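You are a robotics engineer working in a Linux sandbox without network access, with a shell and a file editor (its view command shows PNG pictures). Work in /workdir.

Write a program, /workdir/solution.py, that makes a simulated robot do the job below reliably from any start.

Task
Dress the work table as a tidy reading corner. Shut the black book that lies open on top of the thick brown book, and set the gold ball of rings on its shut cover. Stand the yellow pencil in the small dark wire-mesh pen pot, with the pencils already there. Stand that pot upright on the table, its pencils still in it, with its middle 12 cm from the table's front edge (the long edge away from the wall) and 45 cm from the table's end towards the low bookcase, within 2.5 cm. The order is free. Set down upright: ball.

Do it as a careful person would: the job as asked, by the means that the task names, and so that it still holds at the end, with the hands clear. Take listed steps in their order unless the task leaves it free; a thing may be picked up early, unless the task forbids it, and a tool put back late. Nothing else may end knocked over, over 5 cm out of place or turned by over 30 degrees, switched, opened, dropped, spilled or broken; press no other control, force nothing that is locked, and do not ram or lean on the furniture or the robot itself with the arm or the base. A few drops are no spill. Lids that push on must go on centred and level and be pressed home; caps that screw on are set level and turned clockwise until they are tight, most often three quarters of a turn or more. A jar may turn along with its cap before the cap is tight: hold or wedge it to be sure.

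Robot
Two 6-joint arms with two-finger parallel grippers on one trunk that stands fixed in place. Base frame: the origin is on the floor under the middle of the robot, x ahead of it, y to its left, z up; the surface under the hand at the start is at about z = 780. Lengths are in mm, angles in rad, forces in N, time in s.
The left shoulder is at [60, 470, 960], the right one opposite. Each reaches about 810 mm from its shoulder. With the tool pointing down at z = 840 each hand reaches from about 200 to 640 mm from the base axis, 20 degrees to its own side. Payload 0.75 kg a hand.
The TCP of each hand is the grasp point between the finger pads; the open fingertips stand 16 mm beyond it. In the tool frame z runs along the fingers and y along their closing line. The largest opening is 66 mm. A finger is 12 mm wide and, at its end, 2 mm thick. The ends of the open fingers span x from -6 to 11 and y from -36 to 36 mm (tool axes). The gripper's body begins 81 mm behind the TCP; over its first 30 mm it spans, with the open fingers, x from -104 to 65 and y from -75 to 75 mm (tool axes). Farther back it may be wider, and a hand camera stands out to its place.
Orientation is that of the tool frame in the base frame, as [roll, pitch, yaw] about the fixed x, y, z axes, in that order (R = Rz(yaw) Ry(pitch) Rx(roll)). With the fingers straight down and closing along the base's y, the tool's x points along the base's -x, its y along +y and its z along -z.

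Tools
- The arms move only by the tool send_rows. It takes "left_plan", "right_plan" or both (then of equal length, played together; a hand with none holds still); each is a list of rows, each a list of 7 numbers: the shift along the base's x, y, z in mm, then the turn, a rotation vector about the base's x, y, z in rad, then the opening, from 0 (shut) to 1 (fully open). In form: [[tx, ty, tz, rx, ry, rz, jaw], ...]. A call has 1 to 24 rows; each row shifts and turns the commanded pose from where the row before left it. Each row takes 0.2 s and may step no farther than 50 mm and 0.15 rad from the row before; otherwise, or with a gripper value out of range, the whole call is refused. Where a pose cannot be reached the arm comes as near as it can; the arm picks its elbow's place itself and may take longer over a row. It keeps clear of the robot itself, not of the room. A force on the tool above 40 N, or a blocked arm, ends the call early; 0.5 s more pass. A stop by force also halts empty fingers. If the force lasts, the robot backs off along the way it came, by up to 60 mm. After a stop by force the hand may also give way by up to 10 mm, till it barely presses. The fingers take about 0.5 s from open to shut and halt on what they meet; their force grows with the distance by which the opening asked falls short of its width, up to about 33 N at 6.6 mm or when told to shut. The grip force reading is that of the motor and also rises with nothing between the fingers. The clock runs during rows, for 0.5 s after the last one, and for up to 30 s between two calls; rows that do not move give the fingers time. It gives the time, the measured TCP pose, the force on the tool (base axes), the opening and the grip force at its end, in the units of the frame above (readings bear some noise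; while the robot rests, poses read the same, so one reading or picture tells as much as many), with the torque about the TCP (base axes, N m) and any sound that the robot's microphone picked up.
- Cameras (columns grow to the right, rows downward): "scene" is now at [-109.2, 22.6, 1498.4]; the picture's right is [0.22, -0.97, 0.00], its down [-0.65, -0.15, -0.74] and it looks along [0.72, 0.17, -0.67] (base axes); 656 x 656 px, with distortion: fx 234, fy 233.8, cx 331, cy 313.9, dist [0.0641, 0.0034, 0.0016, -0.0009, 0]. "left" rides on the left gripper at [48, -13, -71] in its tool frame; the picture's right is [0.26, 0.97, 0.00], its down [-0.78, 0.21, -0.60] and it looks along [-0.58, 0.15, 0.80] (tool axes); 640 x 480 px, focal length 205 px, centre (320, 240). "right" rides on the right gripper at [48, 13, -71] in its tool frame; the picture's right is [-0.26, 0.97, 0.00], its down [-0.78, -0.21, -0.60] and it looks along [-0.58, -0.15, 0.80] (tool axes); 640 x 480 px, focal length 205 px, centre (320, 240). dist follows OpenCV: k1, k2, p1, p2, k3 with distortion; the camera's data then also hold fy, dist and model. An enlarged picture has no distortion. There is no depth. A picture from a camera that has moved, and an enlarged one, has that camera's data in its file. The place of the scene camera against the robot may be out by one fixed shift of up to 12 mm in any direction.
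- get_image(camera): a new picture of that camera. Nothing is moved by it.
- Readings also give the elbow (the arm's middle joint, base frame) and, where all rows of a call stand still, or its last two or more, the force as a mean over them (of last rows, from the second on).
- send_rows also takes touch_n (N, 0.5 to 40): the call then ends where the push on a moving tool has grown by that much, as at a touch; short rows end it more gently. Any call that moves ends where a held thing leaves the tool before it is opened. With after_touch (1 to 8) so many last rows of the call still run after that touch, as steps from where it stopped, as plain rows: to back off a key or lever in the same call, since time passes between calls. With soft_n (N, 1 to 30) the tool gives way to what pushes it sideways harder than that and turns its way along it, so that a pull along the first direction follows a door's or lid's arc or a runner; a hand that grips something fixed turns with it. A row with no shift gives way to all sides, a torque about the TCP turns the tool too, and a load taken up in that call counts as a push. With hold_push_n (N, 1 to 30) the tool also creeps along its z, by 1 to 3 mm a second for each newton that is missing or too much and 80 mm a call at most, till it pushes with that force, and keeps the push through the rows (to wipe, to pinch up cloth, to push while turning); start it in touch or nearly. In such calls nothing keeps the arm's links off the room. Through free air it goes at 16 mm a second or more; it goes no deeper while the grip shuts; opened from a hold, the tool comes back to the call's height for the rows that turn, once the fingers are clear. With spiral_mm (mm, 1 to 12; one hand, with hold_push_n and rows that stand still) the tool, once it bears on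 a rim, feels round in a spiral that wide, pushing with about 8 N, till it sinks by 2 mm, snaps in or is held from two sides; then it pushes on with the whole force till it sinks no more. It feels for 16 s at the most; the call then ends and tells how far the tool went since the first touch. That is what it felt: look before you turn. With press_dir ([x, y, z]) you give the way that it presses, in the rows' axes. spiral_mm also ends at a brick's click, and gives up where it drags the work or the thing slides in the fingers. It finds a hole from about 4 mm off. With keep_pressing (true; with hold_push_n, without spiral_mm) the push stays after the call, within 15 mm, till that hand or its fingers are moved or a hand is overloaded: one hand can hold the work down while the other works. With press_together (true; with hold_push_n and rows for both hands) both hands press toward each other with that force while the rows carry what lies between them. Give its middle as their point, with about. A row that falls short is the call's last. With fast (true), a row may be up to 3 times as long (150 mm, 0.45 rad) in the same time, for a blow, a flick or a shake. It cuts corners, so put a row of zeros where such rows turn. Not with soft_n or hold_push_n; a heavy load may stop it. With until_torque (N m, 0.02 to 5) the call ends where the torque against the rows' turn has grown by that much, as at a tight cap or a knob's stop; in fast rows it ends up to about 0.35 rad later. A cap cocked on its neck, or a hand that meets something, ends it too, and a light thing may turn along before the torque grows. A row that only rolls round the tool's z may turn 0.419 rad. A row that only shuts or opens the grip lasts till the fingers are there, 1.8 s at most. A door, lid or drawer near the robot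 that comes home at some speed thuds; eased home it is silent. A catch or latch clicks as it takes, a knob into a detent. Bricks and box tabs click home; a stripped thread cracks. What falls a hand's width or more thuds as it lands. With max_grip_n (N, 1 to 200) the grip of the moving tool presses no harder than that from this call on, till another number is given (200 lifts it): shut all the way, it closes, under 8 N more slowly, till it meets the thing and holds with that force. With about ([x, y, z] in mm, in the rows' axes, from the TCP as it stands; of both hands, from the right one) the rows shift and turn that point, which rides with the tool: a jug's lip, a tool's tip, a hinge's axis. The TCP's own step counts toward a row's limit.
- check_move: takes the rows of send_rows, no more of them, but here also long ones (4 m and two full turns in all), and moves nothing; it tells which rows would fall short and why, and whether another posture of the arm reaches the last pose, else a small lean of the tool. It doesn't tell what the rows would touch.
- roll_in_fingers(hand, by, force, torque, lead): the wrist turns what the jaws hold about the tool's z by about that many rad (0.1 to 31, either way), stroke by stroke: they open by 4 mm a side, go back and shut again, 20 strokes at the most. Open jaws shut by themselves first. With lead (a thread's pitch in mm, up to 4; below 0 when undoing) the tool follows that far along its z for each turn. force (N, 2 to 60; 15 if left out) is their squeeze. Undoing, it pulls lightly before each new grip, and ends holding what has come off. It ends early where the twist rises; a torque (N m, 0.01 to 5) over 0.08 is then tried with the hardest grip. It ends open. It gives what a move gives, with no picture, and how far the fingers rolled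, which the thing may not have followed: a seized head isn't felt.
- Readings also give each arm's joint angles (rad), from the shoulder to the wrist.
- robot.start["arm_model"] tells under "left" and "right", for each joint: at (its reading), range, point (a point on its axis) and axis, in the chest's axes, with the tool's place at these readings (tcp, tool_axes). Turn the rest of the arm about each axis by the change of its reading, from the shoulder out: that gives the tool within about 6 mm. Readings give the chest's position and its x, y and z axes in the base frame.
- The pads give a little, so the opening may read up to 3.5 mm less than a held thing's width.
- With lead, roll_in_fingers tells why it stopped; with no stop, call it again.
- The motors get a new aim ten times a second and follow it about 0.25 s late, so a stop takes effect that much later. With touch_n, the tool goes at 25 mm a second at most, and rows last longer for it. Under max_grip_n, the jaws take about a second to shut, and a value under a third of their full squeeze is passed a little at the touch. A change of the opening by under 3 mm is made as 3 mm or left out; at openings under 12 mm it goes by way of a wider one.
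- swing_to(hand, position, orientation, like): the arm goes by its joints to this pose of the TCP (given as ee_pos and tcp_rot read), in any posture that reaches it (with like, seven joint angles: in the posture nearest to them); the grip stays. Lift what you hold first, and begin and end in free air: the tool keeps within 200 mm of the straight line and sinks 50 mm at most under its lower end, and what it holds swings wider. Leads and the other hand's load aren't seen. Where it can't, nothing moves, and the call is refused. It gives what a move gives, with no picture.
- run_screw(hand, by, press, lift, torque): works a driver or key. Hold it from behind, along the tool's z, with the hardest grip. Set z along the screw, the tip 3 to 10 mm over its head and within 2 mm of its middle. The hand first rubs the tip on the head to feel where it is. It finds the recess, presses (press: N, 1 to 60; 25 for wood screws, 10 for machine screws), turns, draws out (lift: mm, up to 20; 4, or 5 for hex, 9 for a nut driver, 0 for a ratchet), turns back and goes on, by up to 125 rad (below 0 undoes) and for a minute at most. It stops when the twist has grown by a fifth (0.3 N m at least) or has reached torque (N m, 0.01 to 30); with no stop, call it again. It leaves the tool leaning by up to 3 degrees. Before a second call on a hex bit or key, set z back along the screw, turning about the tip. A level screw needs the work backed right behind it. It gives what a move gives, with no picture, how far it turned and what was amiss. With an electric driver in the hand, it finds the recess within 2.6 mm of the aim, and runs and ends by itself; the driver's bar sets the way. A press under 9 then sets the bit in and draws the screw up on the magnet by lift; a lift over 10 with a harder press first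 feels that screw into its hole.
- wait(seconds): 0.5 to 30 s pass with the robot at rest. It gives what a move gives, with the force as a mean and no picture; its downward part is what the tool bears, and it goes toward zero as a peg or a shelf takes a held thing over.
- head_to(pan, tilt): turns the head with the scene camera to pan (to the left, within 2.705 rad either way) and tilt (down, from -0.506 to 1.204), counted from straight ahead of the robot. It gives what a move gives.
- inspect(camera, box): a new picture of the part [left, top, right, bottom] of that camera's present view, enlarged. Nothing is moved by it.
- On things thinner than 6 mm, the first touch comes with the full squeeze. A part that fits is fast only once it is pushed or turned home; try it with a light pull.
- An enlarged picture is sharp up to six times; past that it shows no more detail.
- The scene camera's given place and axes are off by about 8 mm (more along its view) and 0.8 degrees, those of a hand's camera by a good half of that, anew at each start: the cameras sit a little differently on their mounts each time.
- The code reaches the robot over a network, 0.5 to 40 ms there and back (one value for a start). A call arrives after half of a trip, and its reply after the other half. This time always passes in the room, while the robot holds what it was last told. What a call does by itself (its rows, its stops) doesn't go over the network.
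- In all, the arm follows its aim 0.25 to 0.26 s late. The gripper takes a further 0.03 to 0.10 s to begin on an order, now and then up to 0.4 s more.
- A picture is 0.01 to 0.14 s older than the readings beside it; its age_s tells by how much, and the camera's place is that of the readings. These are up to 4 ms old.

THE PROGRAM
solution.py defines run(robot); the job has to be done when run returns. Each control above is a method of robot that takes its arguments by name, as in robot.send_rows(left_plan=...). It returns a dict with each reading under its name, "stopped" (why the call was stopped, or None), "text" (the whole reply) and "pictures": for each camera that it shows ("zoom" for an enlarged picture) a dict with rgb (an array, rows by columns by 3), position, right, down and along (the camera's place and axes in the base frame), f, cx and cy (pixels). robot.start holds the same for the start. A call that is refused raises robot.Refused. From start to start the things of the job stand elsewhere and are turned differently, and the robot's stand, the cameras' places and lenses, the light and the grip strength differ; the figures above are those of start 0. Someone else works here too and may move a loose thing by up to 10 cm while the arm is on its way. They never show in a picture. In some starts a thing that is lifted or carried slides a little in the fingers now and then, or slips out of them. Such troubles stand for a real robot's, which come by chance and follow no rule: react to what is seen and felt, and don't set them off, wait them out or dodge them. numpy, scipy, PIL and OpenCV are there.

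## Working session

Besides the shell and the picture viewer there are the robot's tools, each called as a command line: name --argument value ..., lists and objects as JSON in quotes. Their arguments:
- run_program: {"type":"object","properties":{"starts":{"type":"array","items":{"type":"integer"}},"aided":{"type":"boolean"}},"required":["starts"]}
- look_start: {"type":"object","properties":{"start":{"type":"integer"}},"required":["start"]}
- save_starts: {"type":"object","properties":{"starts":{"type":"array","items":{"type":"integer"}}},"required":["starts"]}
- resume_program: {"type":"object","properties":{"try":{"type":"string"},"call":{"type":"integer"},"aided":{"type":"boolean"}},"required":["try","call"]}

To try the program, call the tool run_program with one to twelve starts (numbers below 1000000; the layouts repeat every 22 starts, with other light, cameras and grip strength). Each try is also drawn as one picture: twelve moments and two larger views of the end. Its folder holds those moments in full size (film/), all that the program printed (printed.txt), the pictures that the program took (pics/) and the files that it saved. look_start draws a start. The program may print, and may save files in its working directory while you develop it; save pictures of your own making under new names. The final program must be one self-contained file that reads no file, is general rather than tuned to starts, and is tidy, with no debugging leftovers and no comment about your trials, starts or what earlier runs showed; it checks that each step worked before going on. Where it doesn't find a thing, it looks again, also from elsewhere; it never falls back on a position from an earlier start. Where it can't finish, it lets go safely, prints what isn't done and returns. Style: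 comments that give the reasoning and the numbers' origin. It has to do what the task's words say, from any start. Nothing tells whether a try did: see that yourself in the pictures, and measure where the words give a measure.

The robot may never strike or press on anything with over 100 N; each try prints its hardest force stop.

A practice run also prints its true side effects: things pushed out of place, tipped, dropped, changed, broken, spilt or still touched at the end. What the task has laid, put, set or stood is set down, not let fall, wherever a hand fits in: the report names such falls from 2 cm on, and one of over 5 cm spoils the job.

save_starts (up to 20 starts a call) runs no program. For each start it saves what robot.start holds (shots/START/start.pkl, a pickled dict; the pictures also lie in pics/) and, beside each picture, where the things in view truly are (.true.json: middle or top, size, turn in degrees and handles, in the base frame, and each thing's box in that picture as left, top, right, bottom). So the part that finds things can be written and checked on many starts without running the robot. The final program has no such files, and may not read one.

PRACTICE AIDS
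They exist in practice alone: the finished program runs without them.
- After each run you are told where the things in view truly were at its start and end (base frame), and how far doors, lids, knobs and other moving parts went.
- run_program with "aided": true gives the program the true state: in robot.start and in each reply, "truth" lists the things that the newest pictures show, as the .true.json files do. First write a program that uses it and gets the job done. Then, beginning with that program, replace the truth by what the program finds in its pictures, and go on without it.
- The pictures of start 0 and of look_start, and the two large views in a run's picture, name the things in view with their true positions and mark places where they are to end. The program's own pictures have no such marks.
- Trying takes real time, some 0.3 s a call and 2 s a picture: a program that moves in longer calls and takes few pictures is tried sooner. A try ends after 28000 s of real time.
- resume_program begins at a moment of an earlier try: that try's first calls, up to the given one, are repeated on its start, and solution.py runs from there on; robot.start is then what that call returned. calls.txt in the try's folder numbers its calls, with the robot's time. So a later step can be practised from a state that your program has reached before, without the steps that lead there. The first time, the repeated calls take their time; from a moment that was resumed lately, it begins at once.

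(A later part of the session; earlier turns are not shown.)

```bash
cd /workdir && cat src/30_arm.py
```

```text
# ---------------------------------------------------------------- the arms

# All hand poses below are those of the "tip": the point midway between the fingers' ends, with
# the tool's axes. The ends span x from -6 to 11 and stand 16 beyond the TCP.
TIP = np.array([2.5, 0.0, 16.0])
WIDEST = 66.0
# One finger's outline as its camera sees it, from the back over the end to the pad's far edge:
# (x, distance behind the pad, z), triangulated from pictures at several openings.
FINGER_OUTLINE = np.array([[[9.35, 8.9, -20], [5, 1.4, 0]], [[5, 0, 0], [-5, 0, 0]], [[-5, 0, 0], [-9, 0, -28]]])
REAL_JOINTS = [0, 1, 3, 4, 5, 6]  # the third of the seven that are listed never moves
LEVER = np.array([1, 1, 1, 200, 200, 200.0])  # weighs turns against shifts by the hand's length


class Chain:
    """The kinematics of one arm, for single postures or arrays of them."""

    def __init__(self, start, side):
        model = start["arm_model"][side]
        chest = np.array(start["chest position"])
        self.zero = np.array(model["at"])[REAL_JOINTS]
        self.range = np.array(model["range"])[REAL_JOINTS]
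        self.points = np.array(model["point"])[REAL_JOINTS] + chest
        self.lines = unit(np.array(model["axis"])[REAL_JOINTS])
        self.axes = Rotation.from_matrix(np.array(model["tool_axes"]).T).as_matrix()
        self.tip = np.array(model["tcp"]) + chest + self.axes @ TIP
        self.shoulder = self.points[1]

    def forward(self, q):
        """The tip's place and axes, and the Jacobian."""
        spin, shift = np.broadcast_to(np.eye(3), q.shape[:-1] + (3, 3)), np.zeros(q.shape[:-1] + (3,))
        lines, points = [], []
        for joint, (line, point) in enumerate(zip(self.lines, self.points)):
            lines.append(spin @ line)
            points.append(spin @ point + shift)
            spin = spin @ turn((q[..., joint, None] - self.zero[joint]) * line)
            shift = points[-1] - spin @ point
        place = spin @ self.tip + shift
        lines, points = np.stack(lines, -2), np.stack(points, -2)
        jacobian = np.concatenate([np.cross(lines, place[..., None, :] - points), lines], -1)
        return place, spin @ self.axes, np.swapaxes(jacobian, -1, -2)

    def inverse(self, place, axes, q):
        """The posture next to q that gives this pose, and how far it stays off."""
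        q = np.array(np.broadcast_to(q, place.shape[:-1] + (6,)))
        for _ in range(40):
            at, frame, jacobian = self.forward(q)
            error = np.concatenate([place - at, turn_vector(axes @ np.swapaxes(frame, -1, -2))], -1) * LEVER
            if abs(error).max() < 0.02:
                break
            weighted = np.swapaxes(jacobian, -1, -2) * LEVER
            damped = weighted @ np.swapaxes(weighted, -1, -2) + 25 * np.eye(6)
            step = np.linalg.solve(damped, weighted @ error[..., None])[..., 0]
            q += step / np.maximum(1, abs(step).max(-1, keepdims=True) / 0.4)
        return q, norm(error)

    def posture(self, place, axes):
        """The elbow-up posture with the wrist bent down that gives this pose, and how far it stays off."""
        pan = self.lines[0, 2]
        out = place - 200 * axes[..., 2] - self.shoulder
        bearing = np.arctan2(out[..., 1], out[..., 0])
        roll = np.arctan2(-axes[..., 1, 0], -axes[..., 0, 0]) - bearing
        roll = (roll + np.pi) % (2 * np.pi) - np.pi
        one = np.ones_like(bearing)
        guess = np.stack([pan * bearing, 0 * one, 1.4 * one, 0 * one, 1.3 * one, -pan * roll], -1)
        q, miss = self.inverse(place, axes, guess)
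        q[..., 5] = (q[..., 5] + np.pi) % (2 * np.pi) - np.pi
        return q, miss

    def slack(self, q, miss):
        """How far a posture is from any joint's end, a stretched elbow or a straight wrist."""
        ends = np.minimum(q - self.range[:, 0], self.range[:, 1] - q).min(-1)
        return np.where(miss < 0.5, np.minimum(ends, np.minimum(q[..., 2] - 0.45, q[..., 4] - 0.15)), -1.0)


class Arm:
    """Moves one hand to true poses. What the readings get wrong is modelled as an offset of each
    joint and a shift of the whole arm, which every sighting of the table brings up to date."""

    def __init__(self, robot, side):
        self.robot, self.side = robot, side
        self.chain = Chain(robot.start, side)
        self.error = np.zeros(9)
        self.doubt = np.diag([0.04] * 6 + [12.0] * 3) ** 2
        self.opening = WIDEST
        self.read(robot.start)
        self.play, self.lead = np.zeros(6), np.zeros(6)
        self.q_sighted = self.q
        self.trail = []  # the postures that it has passed since it last took hold of a thing
        camera = View(robot.start["pictures"][side])
        self.told_mount = (camera.place - self.told[0]) @ self.told[1], self.told[1].T @ camera.axes
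        self.mount = self.told_mount

    def read(self, reply):
        axes = Rotation.from_euler("xyz", reply[self.side + "_tcp_rot"]).as_matrix()
        self.told = np.array(reply[self.side + "_ee_pos"]) + axes @ TIP, axes
        # The pose is given with more digits than the joint angles.
        self.q = self.chain.inverse(*self.told, np.array(reply[self.side + "_joint angles"])[REAL_JOINTS])[0]
        self.width = reply[self.side + "_gripper_width"]
        self.force = np.array(reply[self.side + "_force"])

    def true_pose(self, q, error):
        place, axes, _ = self.chain.forward(q + error[:6])
        return place + error[6:], axes

    @property
    def pose(self):
        return self.true_pose(self.q, self.error)

    def posture(self, place, axes):
        """Joint readings for true poses, and their slack (negative if out of reach)."""
        q, miss = self.chain.posture(place - self.error[6:], axes)
        q = q - self.error[:6]
        return q, self.chain.slack(q, miss)

    def posture_near(self, pose, q):
        q, miss = self.chain.inverse(pose[0] - self.error[6:], pose[1], q + self.error[:6])
        q = q - self.error[:6]
        if miss > 1 or np.any(q < self.chain.range[:, 0]) or np.any(q > self.chain.range[:, 1]):
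            raise Failed(f"the {self.side} arm can't reach {pose[0].round()}")
        return q

    # ---- moving

    def send(self, aims, **options):
        """Plays a row from each aim, a pose as the arm itself reckons it, to the next."""
        rows = [[*map(float, (b[0] - b[1] @ TIP) - (a[0] - a[1] @ TIP)), *map(float, turn_vector(b[1] @ a[1].T)),
                 float(self.opening / WIDEST)] for a, b in zip(aims, aims[1:])]
        for first in range(0, len(rows), 24):
            reply = self.robot.send_rows(**{self.side + "_plan": rows[first:first + 24]}, **options)
            self.read(reply)
            if reply["stopped"]:
                self.lead = np.zeros(6)
                raise Failed(f"the {self.side} arm was stopped: {reply['stopped']}")

    def drive(self, postures, pace):
        """Goes through postures, `pace` mm and 1/250 of that in rad to a row at most. Friction
        keeps each joint behind its aim, so a joint that turns back has its aim sent across first."""
        last, aims = self.q, [self.chain.forward(self.q + self.lead)[:2]]
        for q in postures:
            self.lead = np.clip(self.lead + self.play * (q - last) / 0.003, -self.play / 2, self.play / 2)
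            start, aim, last = aims[-1], self.chain.forward(q + self.lead)[:2], q
            count = int(apart(start, aim) / pace) + 1
            aims += [between(start, aim, (k + 1) / count) for k in range(count)]
        self.send(aims)
        self.trail += list(postures)

    def follow(self, poses, pace=20.0):
        """Goes straight from one true pose to the next."""
        postures, last = [self.q], self.pose
        for pose in poses:
            count = int(apart(last, pose) / (0.9 * pace)) + 1
            for k in range(count):
                postures.append(self.posture_near(between(last, pose, (k + 1) / count), postures[-1]))
            last = pose
        self.drive(postures[1:], pace)

    def swing(self, pose, pace=30.0):
        """Goes by the joints to a true pose; both ends are high above the things."""
        q, slack = self.posture(*pose)
        if slack < 0:
            raise Failed(f"the {self.side} arm can't reach {pose[0].round()}")
        postures = np.linspace(self.q, q, int(abs(q - self.q).max() / 0.1) + 2)
        places, axes, _ = self.chain.forward(postures)
        # A path by the joints sags in the middle; keep it at least as high as its lower end.
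        places[:, 2] = np.maximum(places[:, 2], places[[0, -1], 2].min())
        self.drive(self.chain.inverse(places, axes, postures)[0][1:], pace)

    def settle(self, pose, within=1.5, tries=8):
        """Corrects till the tip is within so many mm, and the hand as many degrees, of a pose."""
        weights = np.array([1, 1, 1, 57, 57, 57.0])
        owed = np.zeros(3)
        for _ in range(tries):
            place, axes, jacobian = self.chain.forward(self.q + self.error[:6])
            missing = np.concatenate([pose[0] - place - self.error[6:], turn_vector(pose[1] @ axes.T)]) * weights
            if max(norm(missing[:3]), norm(missing[3:])) < within:
                return True
            if norm(owed) > 15:
                break  # more than friction is in the way
            jacobian = jacobian * weights[:, None]
            cost = np.full(6, 10.0)
            for _ in range(2):
                step = np.linalg.solve(jacobian.T @ jacobian + np.diag(cost ** 2), jacobian.T @ missing)
                # Small amounts are left to the joints that needn't turn back for them.
                cost = np.where((step * self.lead < 0) & (abs(step) < self.play / 4), 6000 * self.play, cost)
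            before, turning = self.q, step * self.lead < 0
            self.drive([before + step], 12.0)
            short = before + step - self.q
            owed += jacobian[:3] @ short
            # A joint that stuck has not crossed its play yet; one that ran on has less than thought.
            stuck = (short * step > 0.7 * step * step) & (abs(step) > 0.0015)
            self.lead -= stuck * np.sign(step) * self.play / 8
            self.play = np.maximum(self.play + turning * np.minimum(short * np.sign(step) + 0.001, 0), 0.002)
            self.lead = np.clip(self.lead, -self.play / 2, self.play / 2)
        return False

    def touch_down(self, pose):
        """Goes down to a pose at which it expects to meet something, and on till it stalls."""
        owed = np.zeros(6)
        for _ in range(5):
            before = self.pose[0][2]
            target = np.append(pose[0][:2], min(pose[0][2] - 1, before - 2.5)), pose[1]
            self.follow([target], 3.0)
            owed += self.posture_near(target, self.q) - self.q
            # Higher up, a stall is more likely a joint's friction.
            if before - self.pose[0][2] < 1 and before < pose[0][2] + 2.5:
                break
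        # The joints are springs. With each aim back in the middle of its play, friction holds
        # the hand still when the fingers open or shut.
        self.send([self.chain.forward(q)[:2] for q in (self.q + self.lead + owed, self.q)])
        self.lead = np.zeros(6)

    def grip(self):
        """Shuts the fingers. All that they take is over 4 mm thick, and reads up to 2 less."""
        self.open_to(0.0)
        self.trail = [self.q]
        if not self.holds:
            raise Failed("the fingers shut on nothing")

    @property
    def holds(self):
        return self.opening == 0 and self.width > 2

    def rest(self, rows=2, **options):
        self.send([self.told] * (rows + 1), **options)

    def open_to(self, opening, **options):
        self.opening = opening
        self.rest(3, **options)

    def feel_play(self):
        """Rocks all joints to and fro, in free air, to measure their play."""
        rock = np.array([1, -1, 1, 1, 1, 1]) * 0.07
        self.play, self.lead = np.zeros(6), np.zeros(6)
        self.drive([self.q + rock], 20.0)
        before = self.q
        self.drive([self.q - rock], 20.0)
        # It varies with the load, and too little does less harm than too much.
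        self.play = 0.7 * np.clip(abs(rock) - abs(self.q - before), 0.003, 0.05)
        self.lead = -np.sign(rock) * self.play / 2

    # ---- seeing

    def posture_of(self, view):
        """The joint readings at which a picture was taken, from the camera pose that came with it."""
        axes = view.axes @ self.told_mount[1].T
        return self.chain.inverse(view.place - axes @ self.told_mount[0], axes, self.q)[0]

    def put_camera(self, view, q, error):
        place, axes = self.true_pose(q, error)
        view.place, view.axes = place + axes @ self.mount[0], axes @ self.mount[1]
        return view

    def picture(self):
        return View(self.robot.get_image(camera=self.side)["pictures"][self.side])

    def enlarged(self, middle, half):
        """The part of the camera's view within `half` pixels up and down from a pixel."""
        half = np.array([half * 4 / 3, half])
        middle = np.clip(middle, half, [640, 480] - half)
        box = [int(v) for v in (*(middle - half), *(middle + half))]
        return View(self.robot.inspect(camera=self.side, box=box)["pictures"]["zoom"])

    def zoom(self, point, radius):
        """An enlarged picture, with its true pose, of all within `radius` of a point."""
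        whole = self.put_camera(View(self.robot.start["pictures"][self.side]), self.q, self.error)
        depth = max((point - whole.place) @ whole.axes[:, 2], 30.0)
        view = self.enlarged(whole.project(point), min(whole.f * radius / depth, 240))
        return self.put_camera(view, self.posture_of(view), self.error)

    def sight(self, table):
        """Finds the hand's true pose from the grain. Gives the view, and the matches in it."""
        self.rest()
        view = self.picture()
        q = self.posture_of(view)
        # Play in the joints changes the error by some tenths of a degree after any move, and
        # their sag by about a degree for each rad travelled.
        drift = 0.006 + 0.015 * abs(q - self.q_sighted).max()
        doubt = self.doubt + np.diag([drift] * 6 + [0.5] * 3) ** 2
        spread = np.linalg.cholesky(doubt)
        # The patches tolerate about 4 degrees of twist; the first sighting may be off by 10.
        for twist in (0.0, 0.08, -0.08, 0.16, -0.16):
            self.put_camera(view, q, self.error)
            view.axes = yaw(twist) @ view.axes
            try:
                for reach in (55, 10, 4):
                    pixels, points = table.match(view, reach)

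                    def misfit(x):
                        self.put_camera(view, q, self.error + spread @ x)
                        return np.concatenate([(view.on_plane(pixels) - points)[:, :2].ravel() / 0.7, x])

                    fit = least_squares(misfit, np.zeros(9), loss="soft_l1")
                    residue = misfit(fit.x)[:-9]
            except Failed:
                continue
            if np.median(abs(residue)) < 1.5 and norm(fit.x) < 12:
                self.error = self.error + spread @ fit.x
                self.doubt = spread @ np.linalg.inv(fit.jac.T @ fit.jac + 0.1 * np.eye(9)) @ spread.T
                self.q_sighted = q
                return view, pixels, points
        raise Failed(f"the {self.side} hand can't find itself over the table")

    def find_fingers(self):
        """Measures where the camera sits relative to the fingers, from their outlines at two
        openings: the mount is out by up to 10 mm, more than the fine grips allow."""
        shots = []
        for opening in (36.0, WIDEST):
            self.open_to(opening)
            view = self.enlarged([320, 220], 90)
            view.place, view.axes = self.told_mount
            sides = np.repeat([-1, 1], 30)[:, None]
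            points, directions = outline_points(np.concatenate(
                [FINGER_OUTLINE * [1, s, 1] + [0, s * self.width / 2, 0] for s in (-1, 1)]), 10)
            outward = view.across(points, directions)[1] * sides
            # The fingers are darker than all but few things behind them.
            shots.append((view, points, outward, np.minimum(view.rgb.max(-1), 140)))
        shifts = lattice(*[np.arange(-18, 18.1, 1.0)] * 3)
        score = sum(rise(blur(light, 3))(view.project(points - shifts[:, None]), 4 * outward).mean(1)
                    for view, points, outward, light in shots)
        x = np.concatenate([shifts[score.argmax()], np.zeros(3)])

        def pixels_of(x, view, points):
            view.place, view.axes = self.told_mount[0] + x[:3], turn(x[3:]) @ self.told_mount[1]
            return view.project(points)

        for reach in (8, 3):
            edges = [snap(rise(blur(light, 0.8)), pixels_of(x, view, points), outward, reach)
                     for view, points, outward, light in shots]

            def misfit(x):
                parts = [((pixels_of(x, view, points) - found) * outward).sum(1)[strength > 8]
                         for (view, points, outward, _), (found, strength) in zip(shots, edges)]
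                return np.concatenate(parts + [x[3:] / 0.003])  # its turn is within half a degree

            fit = least_squares(misfit, x, loss="soft_l1", x_scale=[1, 1, 1, 0.01, 0.01, 0.01])
            x = fit.x
        if np.sum(abs(fit.fun[:-3]) < 2) < 75:
            raise Failed(f"the {self.side} hand's fingers can't be made out")
        self.mount = self.told_mount[0] + x[:3], turn(x[3:]) @ self.told_mount[1]
```

```bash
cd /workdir && cat src/40_things.py
```

```text
# ---------------------------------------------------------------- finding the things

def off_wood(rgb, sigma=1.0):
    """The tones of a picture less those of the wood in it, which takes out light and colour cast."""
    tone = tones(rgb, sigma)
    warm = (tone[..., 0] + tone[..., 1] > 0.15) & (tone[..., 1] < 0.45) & (tone[..., 2] > 4.3)
    usual = [0.18, 0.21, 5.1]
    return tone - (np.median(tone[warm], axis=0) if warm.mean() > 0.05 else usual).astype(np.float32)


def ramp(values, low, high):
    return np.clip((values - low) / (high - low), 0, 1).astype(np.float32)


def on_map(view, image, height):
    """An image of the view's size as a map of the level plane at `height`."""
    points = np.concatenate([MAP_XY, np.full(MAP_SHAPE + (1,), height, np.float32)], -1)
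    return sample(image, view.project(points))


def find_corner(view):
    """The table's front left corner, and the directions towards the wall and towards that end."""
    tone = off_wood(view.rgb, 2.0)
    # The floor beside the table is greyer and darker; the cloth, at the end, is yellower.
    top = ramp(tone[..., 0] + tone[..., 1], -0.15, 0.1) + ramp(tone[..., 2], -0.4, 0.2)
    along, inward = np.linspace(20, 420, 30), np.linspace(15, 220, 20)
    edge = np.concatenate([np.outer(along, [0, -1, 0]), np.outer(inward, [1, 0, 0])])
    inside = np.repeat([[1.0, 0, 0], [0, -1.0, 0]], [len(along), len(inward)], axis=0)

    def placed(x, points):
        return points @ np.swapaxes(yaw(x[..., 2]), -1, -2) + (x * [1, 1, 0] + TABLE_Z * UP)[..., None, :]

    def score(x):
        pixels = np.array([view.project(placed(x, edge + d * inside)) for d in (-12, -5, 5, 12)])
        values = sample(top, pixels)
        steps = np.clip(values[2:].min(0) - values[:2].max(0), -0.3, 0.3) * view.shows(pixels).all(0)
        return steps.mean(1) / 0.3

    tried = lattice(np.arange(130, 420, 4), np.arange(380, 800, 4), [0.0])
    x, contrast = climb(score, tried[score(tried).argmax()], [4, 4, 0.02], 2)
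    x, share = fit_edges([view], lambda x, *_, **__: (placed(x, edge), np.cross(UP, inside), True),
                         x, [10, 10, 0.03], (6, 3))
    if contrast < 0.3 or share < 0.5:
        raise Failed("the table's corner is not in view")
    return np.array([x[0], x[1], TABLE_Z]), heading(x[2]), heading(x[2] + np.pi / 2)


class Book:
    """The black book: the middle of its hinge, the heading from there to the pages' far edge,
    and how far the cover is open. The sizes are measured in pictures of it."""

    LENGTH, WIDTH, BOARD, TOP = 221.0, 136.0, 2.5, 839.0
    PAGE = (107.0, 132.0, 836.5)  # half its length, its far edge, its height

    def __init__(self, x):
        self.x = np.array(x, float)
        self.hinge = np.array([x[0], x[1], self.TOP])
        self.out, self.side, self.angle = heading(x[2]), heading(x[2] + np.pi / 2), x[3]
        self.middle = self.hinge + self.out * (self.WIDTH / 2 - 4)

    def radial(self, angle):
        return np.multiply.outer(np.cos(angle), self.out) + np.multiply.outer(np.sin(angle), UP)

    def cover_corners(self):
        """Those of its inner face."""
        half, far = self.side * self.LENGTH / 2, self.radial(self.angle) * self.WIDTH
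        inward = self.radial(self.angle - np.pi / 2) * self.BOARD
        return self.hinge + inward + np.array([-half, far - half, far + half, half])

    def page_corners(self):
        half, far = self.side * self.PAGE[0], self.out * self.PAGE[1]
        return self.hinge + np.array([-half, far - half, far + half, half]) + (self.PAGE[2] - self.TOP) * UP

    def outline(self):
        cover, page = self.cover_corners(), self.page_corners()
        return outline_points([(cover[k], cover[(k + 1) % 4]) for k in range(4)]
                              + [(page[k], page[k + 1]) for k in range(3)], 16)

    def stack_distance(self, points):
        """From both books without the cover. The brown one is 239 by 155 and ends at z = 820."""
        axes = self.out, self.side, UP
        return np.minimum(box_distance(points, self.hinge, axes, [-9, -111, -60], [136, 111, -2.5]),
                          box_distance(points, self.hinge, axes, [-24, -122, -60], [140, 122, -19]))

    def distance(self, points):
        axes = self.radial(self.angle), self.side, self.radial(self.angle - np.pi / 2)
        return np.minimum(self.stack_distance(points),
                          box_distance(points, self.hinge, axes, [0, -111, 0], [self.WIDTH, 111, self.BOARD]))


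def whiteness(view):
    """Paper has a third more blue than the wood, and is less than half as warm."""
    tone = off_wood(view.rgb)
    return ramp(tone[..., 2] - tone[..., 1], 0.05, 0.2) * ramp(-tone[..., 0] - tone[..., 1], 0.1, 0.2)


def guess_open_book(views):
    """The largest white patch, turned in the two ways that put the print on its pages."""
    white = np.max([on_map(view, whiteness(view), Book.TOP) for view in views], axis=0) > 0.5
    patch = cv2.morphologyEx(white.astype(np.uint8), cv2.MORPH_CLOSE, disc(2))
    contours = cv2.findContours(patch, cv2.RETR_EXTERNAL, cv2.CHAIN_APPROX_SIMPLE)[0]
    patch = cv2.drawContours(patch, contours, -1, 1, -1)
    patch = cv2.morphologyEx(patch, cv2.MORPH_OPEN, disc(45))  # takes out the index cards
    count, labels, stats, _ = cv2.connectedComponentsWithStats(patch)
    if count < 2 or stats[1:, 4].max() < 35000:
        raise Failed("no open book is in view")
    patch = (labels == 1 + stats[1:, 4].argmax()).astype(np.uint8)
    middle, _, degrees = cv2.minAreaRect(np.argwhere(patch).astype(np.float32))
    ink = cv2.morphologyEx(mosaic(views, Book.TOP)[0][..., 1], cv2.MORPH_BLACKHAT, disc(4)) > 25
    marks = np.argwhere(ink & (cv2.erode(patch, disc(15)) > 0))
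    if len(marks) < 30:
        raise Failed("the book's pages can't be told from its cover")
    # The hinge may show as a dark line too, so marks near the middle don't count.
    headings = np.radians(degrees) + np.arange(4) * np.pi / 2
    printed = ((marks - middle) @ heading(headings)[:, :2].T > 25).sum(0)
    return [Book([*map_points(middle)[:2], headings[k + 2 * (printed[k + 2] > printed[k])], np.pi]) for k in (0, 1)]


def fit_open_book(view, guesses, scale_doubt=1e-6):
    """Fits the open book's outline. Gives the book, and by how much the map has to be scaled."""
    white = rise(blur(whiteness(view), 3))

    def contrast(x):
        book = Book(x)
        pixels, normals = view.across(*book.outline())
        normals *= np.sign(((view.project(book.hinge) - pixels) * normals).sum(1, keepdims=True))
        return np.delete(white(pixels, 6 * normals), np.s_[48:64]).mean()  # all but the hinge

    def score(tried):
        return np.array([contrast(x) for x in tried])

    def model(x, *_, **__):
        points, directions = Book(x[:4]).outline()
        return MAP_PIVOT + (points - MAP_PIVOT) / x[4], directions, True

    fits = []
    for guess in guesses:
        shifts = lattice(np.arange(-30, 31, 6), [-8, 0, 8], [0], np.radians(np.arange(140, 186, 5)))
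        shifts[:, :3] = shifts[:, :3] @ yaw(guess.x[2]).T
        tried = guess.x * [1, 1, 1, 0] + shifts
        x = climb(score, tried[score(tried).argmax()], [4, 4, 0.02, 0.05], 2)[0]
        # The side of the block of pages may pass for a part of the page.
        fits += [fit_edges([view], model, [*(x[:2] + shift * guess.out[:2]), *x[2:], 1.0],
                           [20, 20, 0.1, 0.2, scale_doubt], (5, 3, 2)) for shift in (-6, 0, 6)]
    x, share = max(fits, key=lambda fit: fit[1])
    if share < 0.6:
        raise Failed("the open book's outline can't be made out")
    return Book(x[:4]), x[4]


def find_shut_book(view, book):
    """The shut book, within 11 cm and half a rad of where it was: a dark grey oblong, where the
    book under it is redder and the one behind it lighter and narrower."""
    red, yellow, light = np.moveaxis(off_wood(view.rgb), -1, 0)
    black = blur(ramp(-red, 0.0, 0.07) * ramp(-yellow, 0.08, 0.16) * (0.5 + 0.5 * ramp(-light, 0.3, 0.5)), 3)
    corners = np.array([[-8, -110.5, 0], [136, -110.5, 0], [136, 110.5, 0], [-8, 110.5, 0]])
    rim, directions = outline_points(np.stack([corners, np.roll(corners, -1, 0)], 1), 12)
    outward = np.cross(directions, UP)

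    def score(x):
        spin = np.swapaxes(yaw(x[:, 2]), 1, 2)
        points, out = rim @ spin + (x * [1, 1, 0] + Book.TOP * UP)[:, None], outward @ spin
        # A side that faces the camera belongs to the outline down to the brown book, 19 lower.
        facing = ((view.place - points) * out).sum(-1, keepdims=True) > 0
        inner, outer = [sum(sample(black, view.project(start + step * out)) for step in steps)
                        for start, steps in ((points, (-4, -12)), (points - 19 * facing * UP, (4, 12)))]
        return (inner - outer).mean(1) / 2

    tried = book.x[:3] + lattice(np.arange(-112, 113, 8), np.arange(-112, 113, 8), np.arange(-0.5, 0.51, 0.1))
    x, contrast = climb(score, tried[score(tried).argmax()], [4, 4, 0.05], 2)
    if contrast < 0.35:
        raise Failed("the black book is not in view, open or shut")
    return Book([*x, 0.0])


class Pot:
    """The pen pot: the middle of its foot, and the two ends of each pencil that stands in it."""

    RADIUS, HEIGHT, FLOOR = 38.5, 98.0, 3.0  # to the middle of the rim's wire; it is 80 across

    def __init__(self, foot, pencils):
        self.foot, self.pencils = foot, pencils

    def pencil_distance(self, points):
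        return np.min([line_distance(points, *ends) for ends in self.pencils], axis=0) - Pencil.RADIUS

    def distance(self, points):
        local = points - self.foot
        body = np.maximum(norm(local[..., :2]) - 40, local[..., 2] - self.HEIGHT)
        return np.minimum(body, self.pencil_distance(points))


def leaning(foot, x):
    """The ends of pencils in the pot at `foot` that reach from the foot of its wall at one
    heading over its rim at another."""
    low = foot + 32 * heading(x[..., 0]) + 6 * UP
    return low, low + 2 * Pencil.HALF * unit(foot + 32 * heading(x[..., 1]) + Pot.HEIGHT * UP - low)


def find_leaning(views, paints, foot):
    """The ends of the pencil of some paint in the pot, and how much of it shows that paint."""
    paints = [blur(paint, 2 * view.f / norm(foot - view.place)) for view, paint in zip(views, paints)]
    shares = np.linspace(0.14, 0.9, 40)[:, None]

    def seen(x):
        low, high = leaning(foot, x)
        pixels = [view.project(low[:, None] + shares * (high - low)[:, None]) for view in views]
        lengths = [norm(p[:, -1] - p[:, 0]) * norm(foot - view.place) / view.f for view, p in zip(views, pixels)]
        return np.array([sample(paint, p).mean(1) for paint, p in zip(paints, pixels)]), np.array(lengths)

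    def score(x):
        paint, lengths = seen(x)
        # A pencil slides until it lies nearly right across the pot.
        return ((paint - 0.1) * lengths).mean(0) - 15 * (1 + np.cos(x[:, 1] - x[:, 0]))

    tried = lattice(*[np.arange(0, 2 * np.pi, 0.1)] * 2)
    x = climb(score, tried[score(tried).argmax()], [0.05, 0.05], 1)[0]
    return np.array(leaning(foot, x)), seen(x[None])[0].mean()


def pot_score(view, sigma):
    """Gives a score for feet of the pot: a grey wire circle above a dark grey disc."""
    tone = off_wood(view.rgb, sigma)
    grey = ramp(-tone[..., 0] - tone[..., 1], 0.05, 0.3)
    dark = ramp(-tone[..., 2], 0.4, 0.9)
    out = ring(1.0, 40)[0]
    wire = blur(grey * (0.5 + 0.5 * dark), sigma)
    floor = blur(grey * dark, sigma)

    def score(feet):
        def at(image, radius, height):
            return sample(image, view.project(feet[:, None] + radius * out + height * UP))

        rim = at(wire, Pot.RADIUS, Pot.HEIGHT - 2) - at(wire, Pot.RADIUS + 7, Pot.HEIGHT - 2)
        foot = at(floor, Pot.RADIUS - 6, 3) - at(floor, Pot.RADIUS + 7, 3)
        return np.sqrt(np.maximum(rim.mean(1), 0) * np.maximum(foot.mean(1), 0))

    return score


def find_pot(views):
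    best = 0.0, None, None
    for view in views:
        feet = map_points(lattice(np.arange(0, MAP_SHAPE[0], 5), np.arange(0, MAP_SHAPE[1], 5)))
        feet = feet[view.shows(view.project(feet)) & view.shows(view.project(feet + Pot.HEIGHT * UP))]
        if len(feet):
            foot = feet[pot_score(view, 1.5)(feet).argmax()]
            foot, value = climb(pot_score(view, 0.7), foot, [3, 3, 0])
            best = max(best, (value, foot, view), key=lambda found: found[0])
    value, foot, view = best
    if value < 0.25:
        raise Failed("the pen pot is not in view")
    tone = off_wood(view.rgb)
    paints = ramp(tone[..., 0], 0.3, 0.7), ramp(-tone[..., 1], 0.45, 0.7)  # red and blue
    return Pot(foot, np.array([find_leaning([view], [paint], foot)[0] for paint in paints]))


class Pencil:
    """The yellow pencil: its middle, and the direction of its point."""

    HALF, RADIUS = 86.0, 4.0

    def __init__(self, middle, direction):
        self.middle, self.direction = middle, direction
        self.ends = middle + np.outer([-self.HALF, self.HALF], direction)
        self.stands = abs(direction[2]) > 0.5

    def moved(self, old, new):
        """Where it is after the hand that holds it has gone from one pose to another."""
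        spin = new[1] @ old[1].T
        return Pencil(new[0] + spin @ (self.middle - old[0]), spin @ self.direction)


def pencil_cues(view):
    """Its paint is yellower than the wood, and less red than wood or cloth even where it glints."""
    tone = off_wood(view.rgb, 0.7)
    paint = ramp(-tone[..., 0], 0.02, 0.1) + ramp(tone[..., 1], 0.1, 0.6)
    paint *= ramp(tone[..., 0], -0.35, -0.22) * ramp(tone[..., 2], -0.9, -0.5)  # neither green nor dark
    rubber = ramp(tone[..., 0], 0.05, 0.2) * ramp(-tone[..., 1], -0.1, 0.05)
    return paint, rubber


def pencil_score(view):
    """Gives a score for the pencil's middles and directions, about 1 where it is. From the middle,
    paint runs from -62 to 70 with ferrule and bare wood beyond, and the rubber sits at -81."""
    paint, rubber = [blur(cue, 1.0) for cue in pencil_cues(view)]
    along = np.concatenate([np.linspace(-60, 68, 33), [-68, 76, -81]])[:, None]

    def score(middles, directions):
        points = middles[:, None] + along * directions[:, None]
        aside = unit(np.cross(directions[:, None], points - view.place))
        on, left, right = [sum(sample(paint, view.project(points + (d + e) * aside)) for e in (-2, 2)) / 2
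                           for d in (0, -9, 9)]
        ridge = np.maximum(on - (left + right) / 2 - abs(left - right) / 4, -0.2)
        return (0.5 * ridge[:, :-3].mean(1) - 0.04 * ridge[:, -3:-1].sum(1)
                + 0.15 * sample(rubber, view.project(points[:, -1])))

    return score


def lying_pencil(view, pot):
    """The best score for a pencil that lies on the table clear of the pot, and that pencil."""
    height, score = TABLE_Z + Pencil.RADIUS, pencil_score(view)
    paint = on_map(view, pencil_cues(view)[0], height)
    narrow = (cv2.morphologyEx(paint, cv2.MORPH_TOPHAT, disc(7)) > 0.55).astype(np.uint8)
    lines = cv2.HoughLinesP(narrow, 1, np.pi / 180, 45, minLineLength=50, maxLineGap=4)
    if lines is None:
        return 0.0, None

    def placed(x):
        return x * [1, 1, 0] + height * UP, heading(x[..., 2])

    def possible(x):
        middles, directions = placed(x)
        along = np.clip(((pot.foot - middles) * directions).sum(1, keepdims=True), -Pencil.HALF, Pencil.HALF)
        return score(middles, directions) * (norm(middles + along * directions - pot.foot) > Pot.RADIUS - 6)

    ends = map_points(lines.reshape(-1, 2, 2)[:200, :, ::-1], height)
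    tried = np.array([[*((a + b) / 2 + slide * unit(b - a))[:2], azimuth(sign * (b - a))]
                      for a, b in ends for sign in (-1, 1) for slide in range(-48, 49, 4)])
    x, value = climb(possible, tried[possible(tried).argmax()], [3, 3, 0.04])
    return value, Pencil(*placed(x))


def standing_pencil(view, pot):
    """The best score for a pencil that stands on the pot's floor and passes its rim, and that pencil."""
    spots = lattice(*[np.arange(-33, 34, 6.0)] * 2, [0])
    spots = spots[norm(spots) < 36]
    low, high = spots[lattice(*[np.arange(len(spots))] * 2).T]
    ups = unit(high - low + (Pot.HEIGHT - 6) * UP)
    middles, directions = np.tile(pot.foot + low + 6 * UP + Pencil.HALF * ups, (2, 1)), np.concatenate([ups, -ups])
    values = pencil_score(view)(middles, directions)
    return values.max(), Pencil(middles[values.argmax()], directions[values.argmax()])


def find_pencil(views, pot):
    value, pencil = max((find(view, pot) for view in views for find in (lying_pencil, standing_pencil)),
                        key=lambda found: found[0])
    if value < 0.3:
        raise Failed("the yellow pencil is not in view")
    return pencil


def refit_pencil(views, pencil, pivot, axis, ranges):
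    """Seeks the pencil within ranges of a slide along itself, a slide across and a turn about an
    axis through a pivot, whichever way it points. Gives it and its mean score."""
    scores = [pencil_score(view) for view in views]
    across = np.cross(axis, pencil.direction)

    def placed(x):
        spin = turn(x[..., 2:] * axis)
        slid = pencil.middle - pivot + x[..., :1] * pencil.direction + x[..., 1:2] * across
        return pivot + spun(spin, slid), spin @ pencil.direction

    def score(x):
        middles, directions = placed(x)
        value = np.max([np.mean([part(middles, way * directions) for part in scores], 0) for way in (-1, 1)], 0)
        return value - 0.03 * ((x / ranges) ** 2).sum(1)

    steps = np.array([4, 2.5, 0.03])
    tried = lattice(*[np.arange(-(size // step), size // step + 1) * step for size, step in zip(ranges, steps)])
    x, value = climb(score, tried[score(tried).argmax()], steps / 2, 2)
    return Pencil(*placed(x)), value
```

```bash
cd /workdir && cat src/10_geometry.py src/20_table.py
```

```text
from contextlib import suppress

import cv2
import numpy as np
from scipy.optimize import least_squares
from scipy.spatial import cKDTree
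from scipy.spatial.transform import Rotation

# Lengths are in mm and angles in rad unless a name or comment says degrees.
TABLE_Z = 780.0
UP = np.array([0.0, 0.0, 1.0])
TOOL_DOWN = np.diag([-1.0, 1.0, -1.0])  # fingers down, closing along y


class Failed(Exception):
    """A step did not work; the text says how."""


# ---------------------------------------------------------------- geometry

def turn(vector):
    return Rotation.from_rotvec(np.reshape(vector, (-1, 3))).as_matrix().reshape(*np.shape(vector), 3)


def turn_vector(matrix):
    return Rotation.from_matrix(matrix.reshape(-1, 3, 3)).as_rotvec().reshape(matrix.shape[:-1])


def yaw(angle):
    return turn(np.multiply.outer(angle, UP))


def norm(v):
    return np.linalg.norm(v, axis=-1)


def unit(v):
    v = np.asarray(v, float)
    return v / np.maximum(norm(v), 1e-9)[..., None]


def heading(angle):
    return np.stack([np.cos(angle), np.sin(angle), 0 * angle], -1)


def azimuth(v):
    return np.arctan2(v[..., 1], v[..., 0])


def tool_frame(along, closing):
    """Tool axes with the fingers along `along`, closing as nearly along `closing` as can be."""
    z = unit(along)
    x = unit(np.cross(closing, z))
    return np.stack(np.broadcast_arrays(x, np.cross(z, x), z), -1)


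def shortest_turn(a, b):
    """The rotation that takes one unit vector to another."""
    return turn(unit(np.cross(a, b)) * np.arccos(np.clip(a @ b, -1, 1)))


def spun(matrices, vectors):
    return (matrices @ vectors[..., None])[..., 0]


def frames_round(lines):
    """For each unit vector, three axes (as rows) of which it is the third."""
    first = unit(np.cross(lines, [0.3, 0.5, 0.81]))
    return np.stack([first, np.cross(lines, first), lines], -2)


def between(a, b, share):
    """The pose (place, axes) that lies `share` of the way from pose a to pose b."""
    return a[0] + share * (b[0] - a[0]), turn(share * turn_vector(b[1] @ a[1].T)) @ a[1]


def apart(a, b):
    """The distance between two poses; a rad counts as 250 mm."""
    return max(norm(b[0] - a[0]), 250 * norm(turn_vector(b[1] @ a[1].T)))


def lattice(*axes):
    return np.stack(np.meshgrid(*axes, indexing="ij"), -1).reshape(-1, len(axes))


def box_distance(points, origin, axes, low, high):
    """The distance from a box that spans `low` to `high` along the axes (rows); negative inside."""
    local = (points - origin) @ np.transpose(axes)
    beyond = np.maximum(np.subtract(low, local), local - high)
    return norm(np.maximum(beyond, 0)) + np.minimum(beyond.max(-1), 0)


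def line_distance(points, a, b):
    share = np.clip((points - a) @ (b - a) / ((b - a) @ (b - a)), 0, 1)
    return norm(points - a - share[..., None] * (b - a))


# ---------------------------------------------------------------- pictures

class View:
    """A picture without distortion, and the pose of the camera that took it."""

    def __init__(self, picture):
        self.rgb = picture["rgb"]
        self.place = np.array(picture["position"], float)
        axes = np.column_stack([picture["right"], picture["down"], picture["along"]])
        self.axes = Rotation.from_matrix(axes).as_matrix()
        self.f = picture["f"]
        self.centre = np.array([picture["cx"], picture["cy"]])
        self.free = np.ones(self.rgb.shape[:2], np.float32)

    def hide(self, corners):
        """Marks what a convex body with these corners covers as not in sight."""
        cv2.fillConvexPoly(self.free, cv2.convexHull(self.project(corners).astype(np.int32)), 0)

    def project(self, points):
        local = (points - self.place) @ self.axes
        return local[..., :2] / np.maximum(local[..., 2:], 1.0) * self.f + self.centre

    def rays(self, pixels):
        flat = (pixels - self.centre) / self.f
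        return np.concatenate([flat, np.ones_like(flat[..., :1])], -1) @ self.axes.T

    def on_plane(self, pixels, height=TABLE_Z):
        rays = self.rays(pixels)
        return self.place + rays * (height - self.place[2]) / rays[..., 2:]

    def shows(self, pixels):
        return sample(self.free, pixels) > 0.99

    def across(self, points, directions):
        """Pixels of points on lines, and the unit normals of those lines in the picture."""
        pixels = self.project(points)
        along = unit(self.project(points + 0.1 * directions) - pixels)
        return pixels, np.stack([-along[..., 1], along[..., 0]], -1)


def sample(image, pixels):
    """Values of a float image at sub-pixel places of any array shape; zero outside."""
    flat = pixels.reshape(-1, 2).astype(np.float32)
    count = len(flat)
    # remap wants a two-dimensional list of places with sides under 32768.
    flat = np.concatenate([flat, np.zeros((1024 - count % 1024, 2), np.float32)])
    values = cv2.remap(image, flat.reshape(-1, 1024, 2), None, cv2.INTER_LINEAR)
    return values.reshape(-1, *image.shape[2:])[:count].reshape(pixels.shape[:-1] + image.shape[2:])


def blur(image, sigma):
    return cv2.GaussianBlur(image.astype(np.float32), (0, 0), sigma)


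def disc(radius):
    return cv2.getStructuringElement(cv2.MORPH_ELLIPSE, (2 * radius + 1, 2 * radius + 1))


def tones(rgb, sigma=1.0):
    """Log red/green, log green/blue and log green: a colour cast or the exposure only shifts them."""
    logs = np.log(blur(rgb, sigma) + 4)
    return np.stack([logs[..., 0] - logs[..., 1], logs[..., 1] - logs[..., 2], logs[..., 1]], -1)


def edge_field(rgb, sigma):
    """Colour edges as vectors of doubled angle, so that it doesn't matter which side is darker."""
    logs = blur(np.log(rgb.astype(np.float32) + 8), sigma)
    gx, gy = cv2.Sobel(logs, -1, 1, 0) / 8, cv2.Sobel(logs, -1, 0, 1) / 8
    xx, xy, yy = (gx * gx).sum(-1), (gx * gy).sum(-1), (gy * gy).sum(-1)
    return np.stack([xx - yy, 2 * xy], -1) / np.sqrt(xx + yy + 1e-4)[..., None]


def edge_strength(field, pixels, normals):
    """How strong an edge with these normals is at these pixels; negative for one that crosses."""
    value = sample(field, pixels)
    nx, ny = normals[..., 0], normals[..., 1]
    return value[..., 0] * (nx * nx - ny * ny) + value[..., 1] * 2 * nx * ny


def snap(strength, pixels, normals, reach):
    """Slides each pixel along its normal to the best `strength` within reach, near ones preferred."""
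    steps = np.linspace(-reach, reach, 33)
    values = strength(pixels[:, None] + steps[:, None] * normals[:, None], normals[:, None])
    best = (values * (1 - 0.3 * (steps / reach) ** 2)).argmax(1)
    return pixels + steps[best, None] * normals, values[np.arange(len(best)), best]


def rise(image):
    """A strength for snap(): how much the image grows along the normal."""
    return lambda pixels, normals: sample(image, pixels + normals) - sample(image, pixels - normals)


def outline_points(segments, count):
    """Points spread over the middle of each (from, to) segment, and the segments' directions."""
    segments = np.asarray(segments, float)
    spans = segments[:, 1] - segments[:, 0]
    shares = np.linspace(0.1, 0.9, count)[:, None]
    points = segments[:, None, 0] + shares * spans[:, None]
    return points.reshape(-1, 3), np.repeat(unit(spans), count, axis=0)


def ring(radius, count):
    """Points on a level circle round the origin, and its directions there."""
    angles = np.linspace(0, 2 * np.pi, count, endpoint=False)
    out = np.column_stack([np.cos(angles), np.sin(angles), 0 * angles])
    return radius * out, np.cross(UP, out)


def climb(score, x, steps, halvings=4):
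    """Pattern search for the highest score; `score` takes a list of parameter sets."""
    moves = lattice(*[(0, -1, 1)] * len(x)) * np.asarray(steps, float)
    for _ in range(halvings + 1):
        for _ in range(8):
            values = score(x + moves)
            x = x + moves[values.argmax()]
            if values.argmax() == 0:
                break
        moves = moves / 2
    return x, values.max()


def fit_edges(views, model, x, spread, reaches):
    """Fits a model's edges to those in the views. model(x, view) gives points on its edges, their
    directions and which are in sight; spread is how far x may be off, and the reaches (mm) how
    far edges are sought in each round. Gives x and the share of the points that found an edge."""
    fields = [edge_field(view.rgb, 1.2) for view in views]
    first, spread = np.array(x, float), np.asarray(spread, float)
    for reach in reaches:
        found, wanted = [], 0
        for view, field in zip(views, fields):
            points, directions, clear = model(x, view)
            pixels, normals = view.across(points, directions)
            scale = view.f / np.median((points - view.place) @ view.axes[:, 2])
            edges, strength = snap(lambda p, n: edge_strength(field, p, n), pixels, normals, reach * scale)
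            clear = clear & view.shows(pixels)
            found.append((edges, normals / scale, clear & (strength > 0.012)))
            wanted += clear.sum()

        def misfit(u):
            parts = [((view.project(model(first + u * spread, view, sight=False)[0]) - edges) * normals).sum(1)[good]
                     for view, (edges, normals, good) in zip(views, found)]
            return np.concatenate([np.concatenate(parts) / (0.2 * reach), u])

        fit = least_squares(misfit, (x - first) / spread, loss="cauchy", max_nfev=12)
        x = first + fit.x * spread
    return x, np.sum(abs(fit.fun[:-len(x)]) < 2) / max(wanted, 1)


# ---------------------------------------------------------------- the table as a map

# The arms read their pose several degrees wrong, so the table's wood grain is the reference:
# the head camera maps it, and each picture of a hand camera is matched against that map.
# A map has one pixel per mm, rows along x and columns along y, over all that the arms reach.
MAP_CORNER = np.array([140.0, -800.0])
MAP_SHAPE = (760, 1550)
MAP_XY = lattice(np.arange(MAP_SHAPE[0]), np.arange(MAP_SHAPE[1])).reshape(*MAP_SHAPE, 2) + MAP_CORNER
MAP_XY = MAP_XY.astype(np.float32)
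MAP_PIVOT = np.array([450.0, -50.0, TABLE_Z])  # stays put when the map is corrected


def map_points(cells, height=TABLE_Z):
    cells = np.asarray(cells, float)
    return np.concatenate([cells + MAP_CORNER, np.full_like(cells[..., :1], height)], -1)


def map_pixels(points):
    return (np.asarray(points)[..., :2] - MAP_CORNER)[..., ::-1]


def flatten(view, height=TABLE_Z, coarsest=3.5):
    """A picture as a map of the level plane at `height`, and where it has detail (mm a pixel)."""
    offset = map_points([0, 0], height) - view.place
    to_camera = view.axes.T @ np.column_stack([[0, 1, 0], [1, 0, 0], offset])
    lens = np.array([[view.f, 0, view.centre[0]], [0, view.f, view.centre[1]], [0, 0, 1]])

    def warp(image):
        return cv2.warpPerspective(image, lens @ to_camera, MAP_SHAPE[::-1],
                                   flags=cv2.INTER_LINEAR | cv2.WARP_INVERSE_MAP)

    depth = (MAP_XY - MAP_CORNER.astype(np.float32)) @ to_camera[2, 1::-1] + to_camera[2, 2]
    # One pixel covers depth^3 / (f^2 * height of the camera) square mm of the plane.
    deepest = ((coarsest * view.f) ** 2 * max(view.place[2] - height, 1.0)) ** (1 / 3)
    seen = warp(np.full(view.rgb.shape[:2], 255, np.uint8)) == 255
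    return warp(view.rgb), seen & (depth > 20) & (depth < deepest)


def wood_tone(rgb, seen):
    """The tones of bare wood in a map: the commonest warm colour of the table's front part."""
    tone = tones(rgb, 1.5)
    warm = seen & (tone[..., 0] + tone[..., 1] > 0.15) & (tone[..., 1] < 0.7) & (tone[..., 2] > 4)
    front = warm & (MAP_XY[..., 0] > 260) & (MAP_XY[..., 0] < 620) & (abs(MAP_XY[..., 1] + 100) < 620)
    if front.sum() < 1000:
        raise Failed("the table is not in view")
    return tone, np.median(tone[front], axis=0)


def bare_wood(rgb, seen):
    tone, wood = wood_tone(rgb, seen)
    # The grain and soft shadows stay within these shifts of tone; the things on the table don't.
    return seen & np.all(abs(tone - wood) < [0.11, 0.15, 0.6], axis=-1)


def grain(rgb, seen):
    """The fine pattern of the wood at even contrast, zero elsewhere, and where the wood is."""
    wood = cv2.morphologyEx(bare_wood(rgb, seen).astype(np.uint8), cv2.MORPH_CLOSE, disc(2))
    wood = cv2.erode(wood, disc(2)).astype(np.float32)

    def smooth(image, sigma):
        return blur(image * wood, sigma) / (blur(wood, sigma) + 1e-4)

    light = np.log(rgb.astype(np.float32).mean(-1) + 4)
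    fine = smooth(light, 1.1) - smooth(light, 4)
    return np.clip(fine / np.sqrt(smooth(fine * fine, 8) + 1e-5), -2.5, 2.5) * wood, wood


def mosaic(views, height=TABLE_Z):
    rgb, seen = np.zeros(MAP_SHAPE + (3,), np.uint8), np.zeros(MAP_SHAPE, bool)
    for view in views:
        part, inside = flatten(view, height)
        rgb[inside] = part[inside]
        seen |= inside
    return rgb, seen


def peak_offset(left, middle, right):
    return 0.5 * (left - right) / min(left - 2 * middle + right, -1e-9)


class GrainMap:
    PATCH = 22  # half the side of a patch: enough streaks to be unique

    def __init__(self, views):
        self.grain, self.wood = grain(*mosaic(views))

    def match(self, view, reach):
        """Pixels of a hand camera's view and the table points they show, sought within reach."""
        pattern, wood = grain(*flatten(view))
        half = self.PATCH
        side = (2 * half + 1,) * 2
        usable = cv2.blur(wood, side) > 0.7
        usable &= cv2.blur(self.wood, side) > (0.1 if reach > 20 else 0.6)
        # Some 400 patches spread evenly over what is usable.
        step = int(max(9, np.sqrt(usable.sum() / 400)))
        cells = np.argwhere(usable[half:-half:step, half:-half:step]) * step + half
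        pairs = []
        for i, j in cells:
            patch = pattern[i - half:i + half + 1, j - half:j + half + 1]
            top, left = max(i - half - reach, 0), max(j - half - reach, 0)
            window = self.grain[top:i + half + reach + 1, left:j + half + reach + 1]
            score = cv2.matchTemplate(window, patch, cv2.TM_CCORR) / ((patch ** 2).sum() + 1e-6)
            a, b = np.unravel_index(score.argmax(), score.shape)
            if score[a, b] > 0.25 and 0 < a < len(score) - 1 and 0 < b < score.shape[1] - 1:
                pairs.append([i, j, top + half + a + peak_offset(*score[a - 1:a + 2, b]),
                              left + half + b + peak_offset(*score[a, b - 1:b + 2])])
        if len(pairs) < 16:
            raise Failed("too little wood grain in view")
        pairs = np.array(pairs)
        _, agree = cv2.findHomography(pairs[:, :2], pairs[:, 2:], cv2.RANSAC,
                                      3.0 if reach > 20 else 1.5, maxIters=5000)
        if agree is None or agree.sum() < 16:
            raise Failed("the wood grain in view doesn't match the map")
        pairs = pairs[agree.ravel() > 0]
        return view.project(map_points(pairs[:, :2])), map_points(pairs[:, 2:])


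class Head:
    """The head camera. It keeps one pose, so that one correction of that pose holds throughout."""

    def __init__(self, robot):
        self.robot = robot
        robot.head_to(pan=0.0, tilt=0.87)  # towards the middle of the table, 500 ahead
        robot.wait(seconds=0.5)
        self.whole = robot.get_image(camera="scene")["pictures"]["scene"]
        self.told = View(self.whole)
        self.place, self.axes = self.told.place, self.told.axes

    def posed(self, view):
        view.place, view.axes = self.place, self.axes
        return view

    def zoom(self, point, radius):
        """An enlarged picture of all within `radius` of a point."""
        local = (np.asarray(point, float) - self.place) @ self.axes
        flat = local[:2] / local[2]
        k1, k2 = self.whole["dist"][:2]
        middle = flat * (1 + k1 * (flat @ flat) + k2 * (flat @ flat) ** 2) * self.told.f + self.told.centre
        half = self.told.f * radius / local[2]
        middle = np.clip(middle, half, np.array(self.told.rgb.shape[1::-1]) - half)
        box = [int(v) for v in (*(middle - half), *(middle + half))]
        return self.posed(View(self.robot.inspect(camera="scene", box=box)["pictures"]["zoom"]))

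    def sweep(self):
        """Three pictures that cover the table at about 1 mm a pixel."""
        return [self.zoom([470, y, TABLE_Z], 290) for y in (-420, 320, -50)]

    def level(self, sightings):
        """Corrects the camera's tilt: only at the right tilt is the map a true likeness of the
        table, which the hand cameras' (view, pixels, map points) fit without strain."""

        def tilted(x):
            lean = turn([x[0] / 500, x[1] / 500, 0])
            return lean, MAP_PIVOT + lean @ (self.place - MAP_PIVOT)

        def misfit(x):
            lean, place = tilted(x)
            parts = [x[:2] / 10]  # the stated error of about 1 degree
            for (view, pixels, points), move in zip(sightings, x[2:].reshape(-1, 6)):
                ends = []
                for origin, rays in ((place, (points - self.place) @ lean.T),
                                     (view.place + move[:3], view.rays(pixels) @ turn(move[3:] / 200).T)):
                    ends.append(origin[:2] + rays[:, :2] * (TABLE_Z - origin[2]) / rays[:, 2:])
                parts.append((ends[0] - ends[1]).ravel() / 0.5)
            return np.concatenate(parts)

        lean, self.place = tilted(least_squares(misfit, np.zeros(2 + 6 * len(sightings)), loss="soft_l1").x)
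        self.axes = lean @ self.axes

    def rescale(self, factor):
        """Corrects the camera's distance from the table, which sets the map's scale."""
        self.place = MAP_PIVOT + factor * (self.place - MAP_PIVOT)
```

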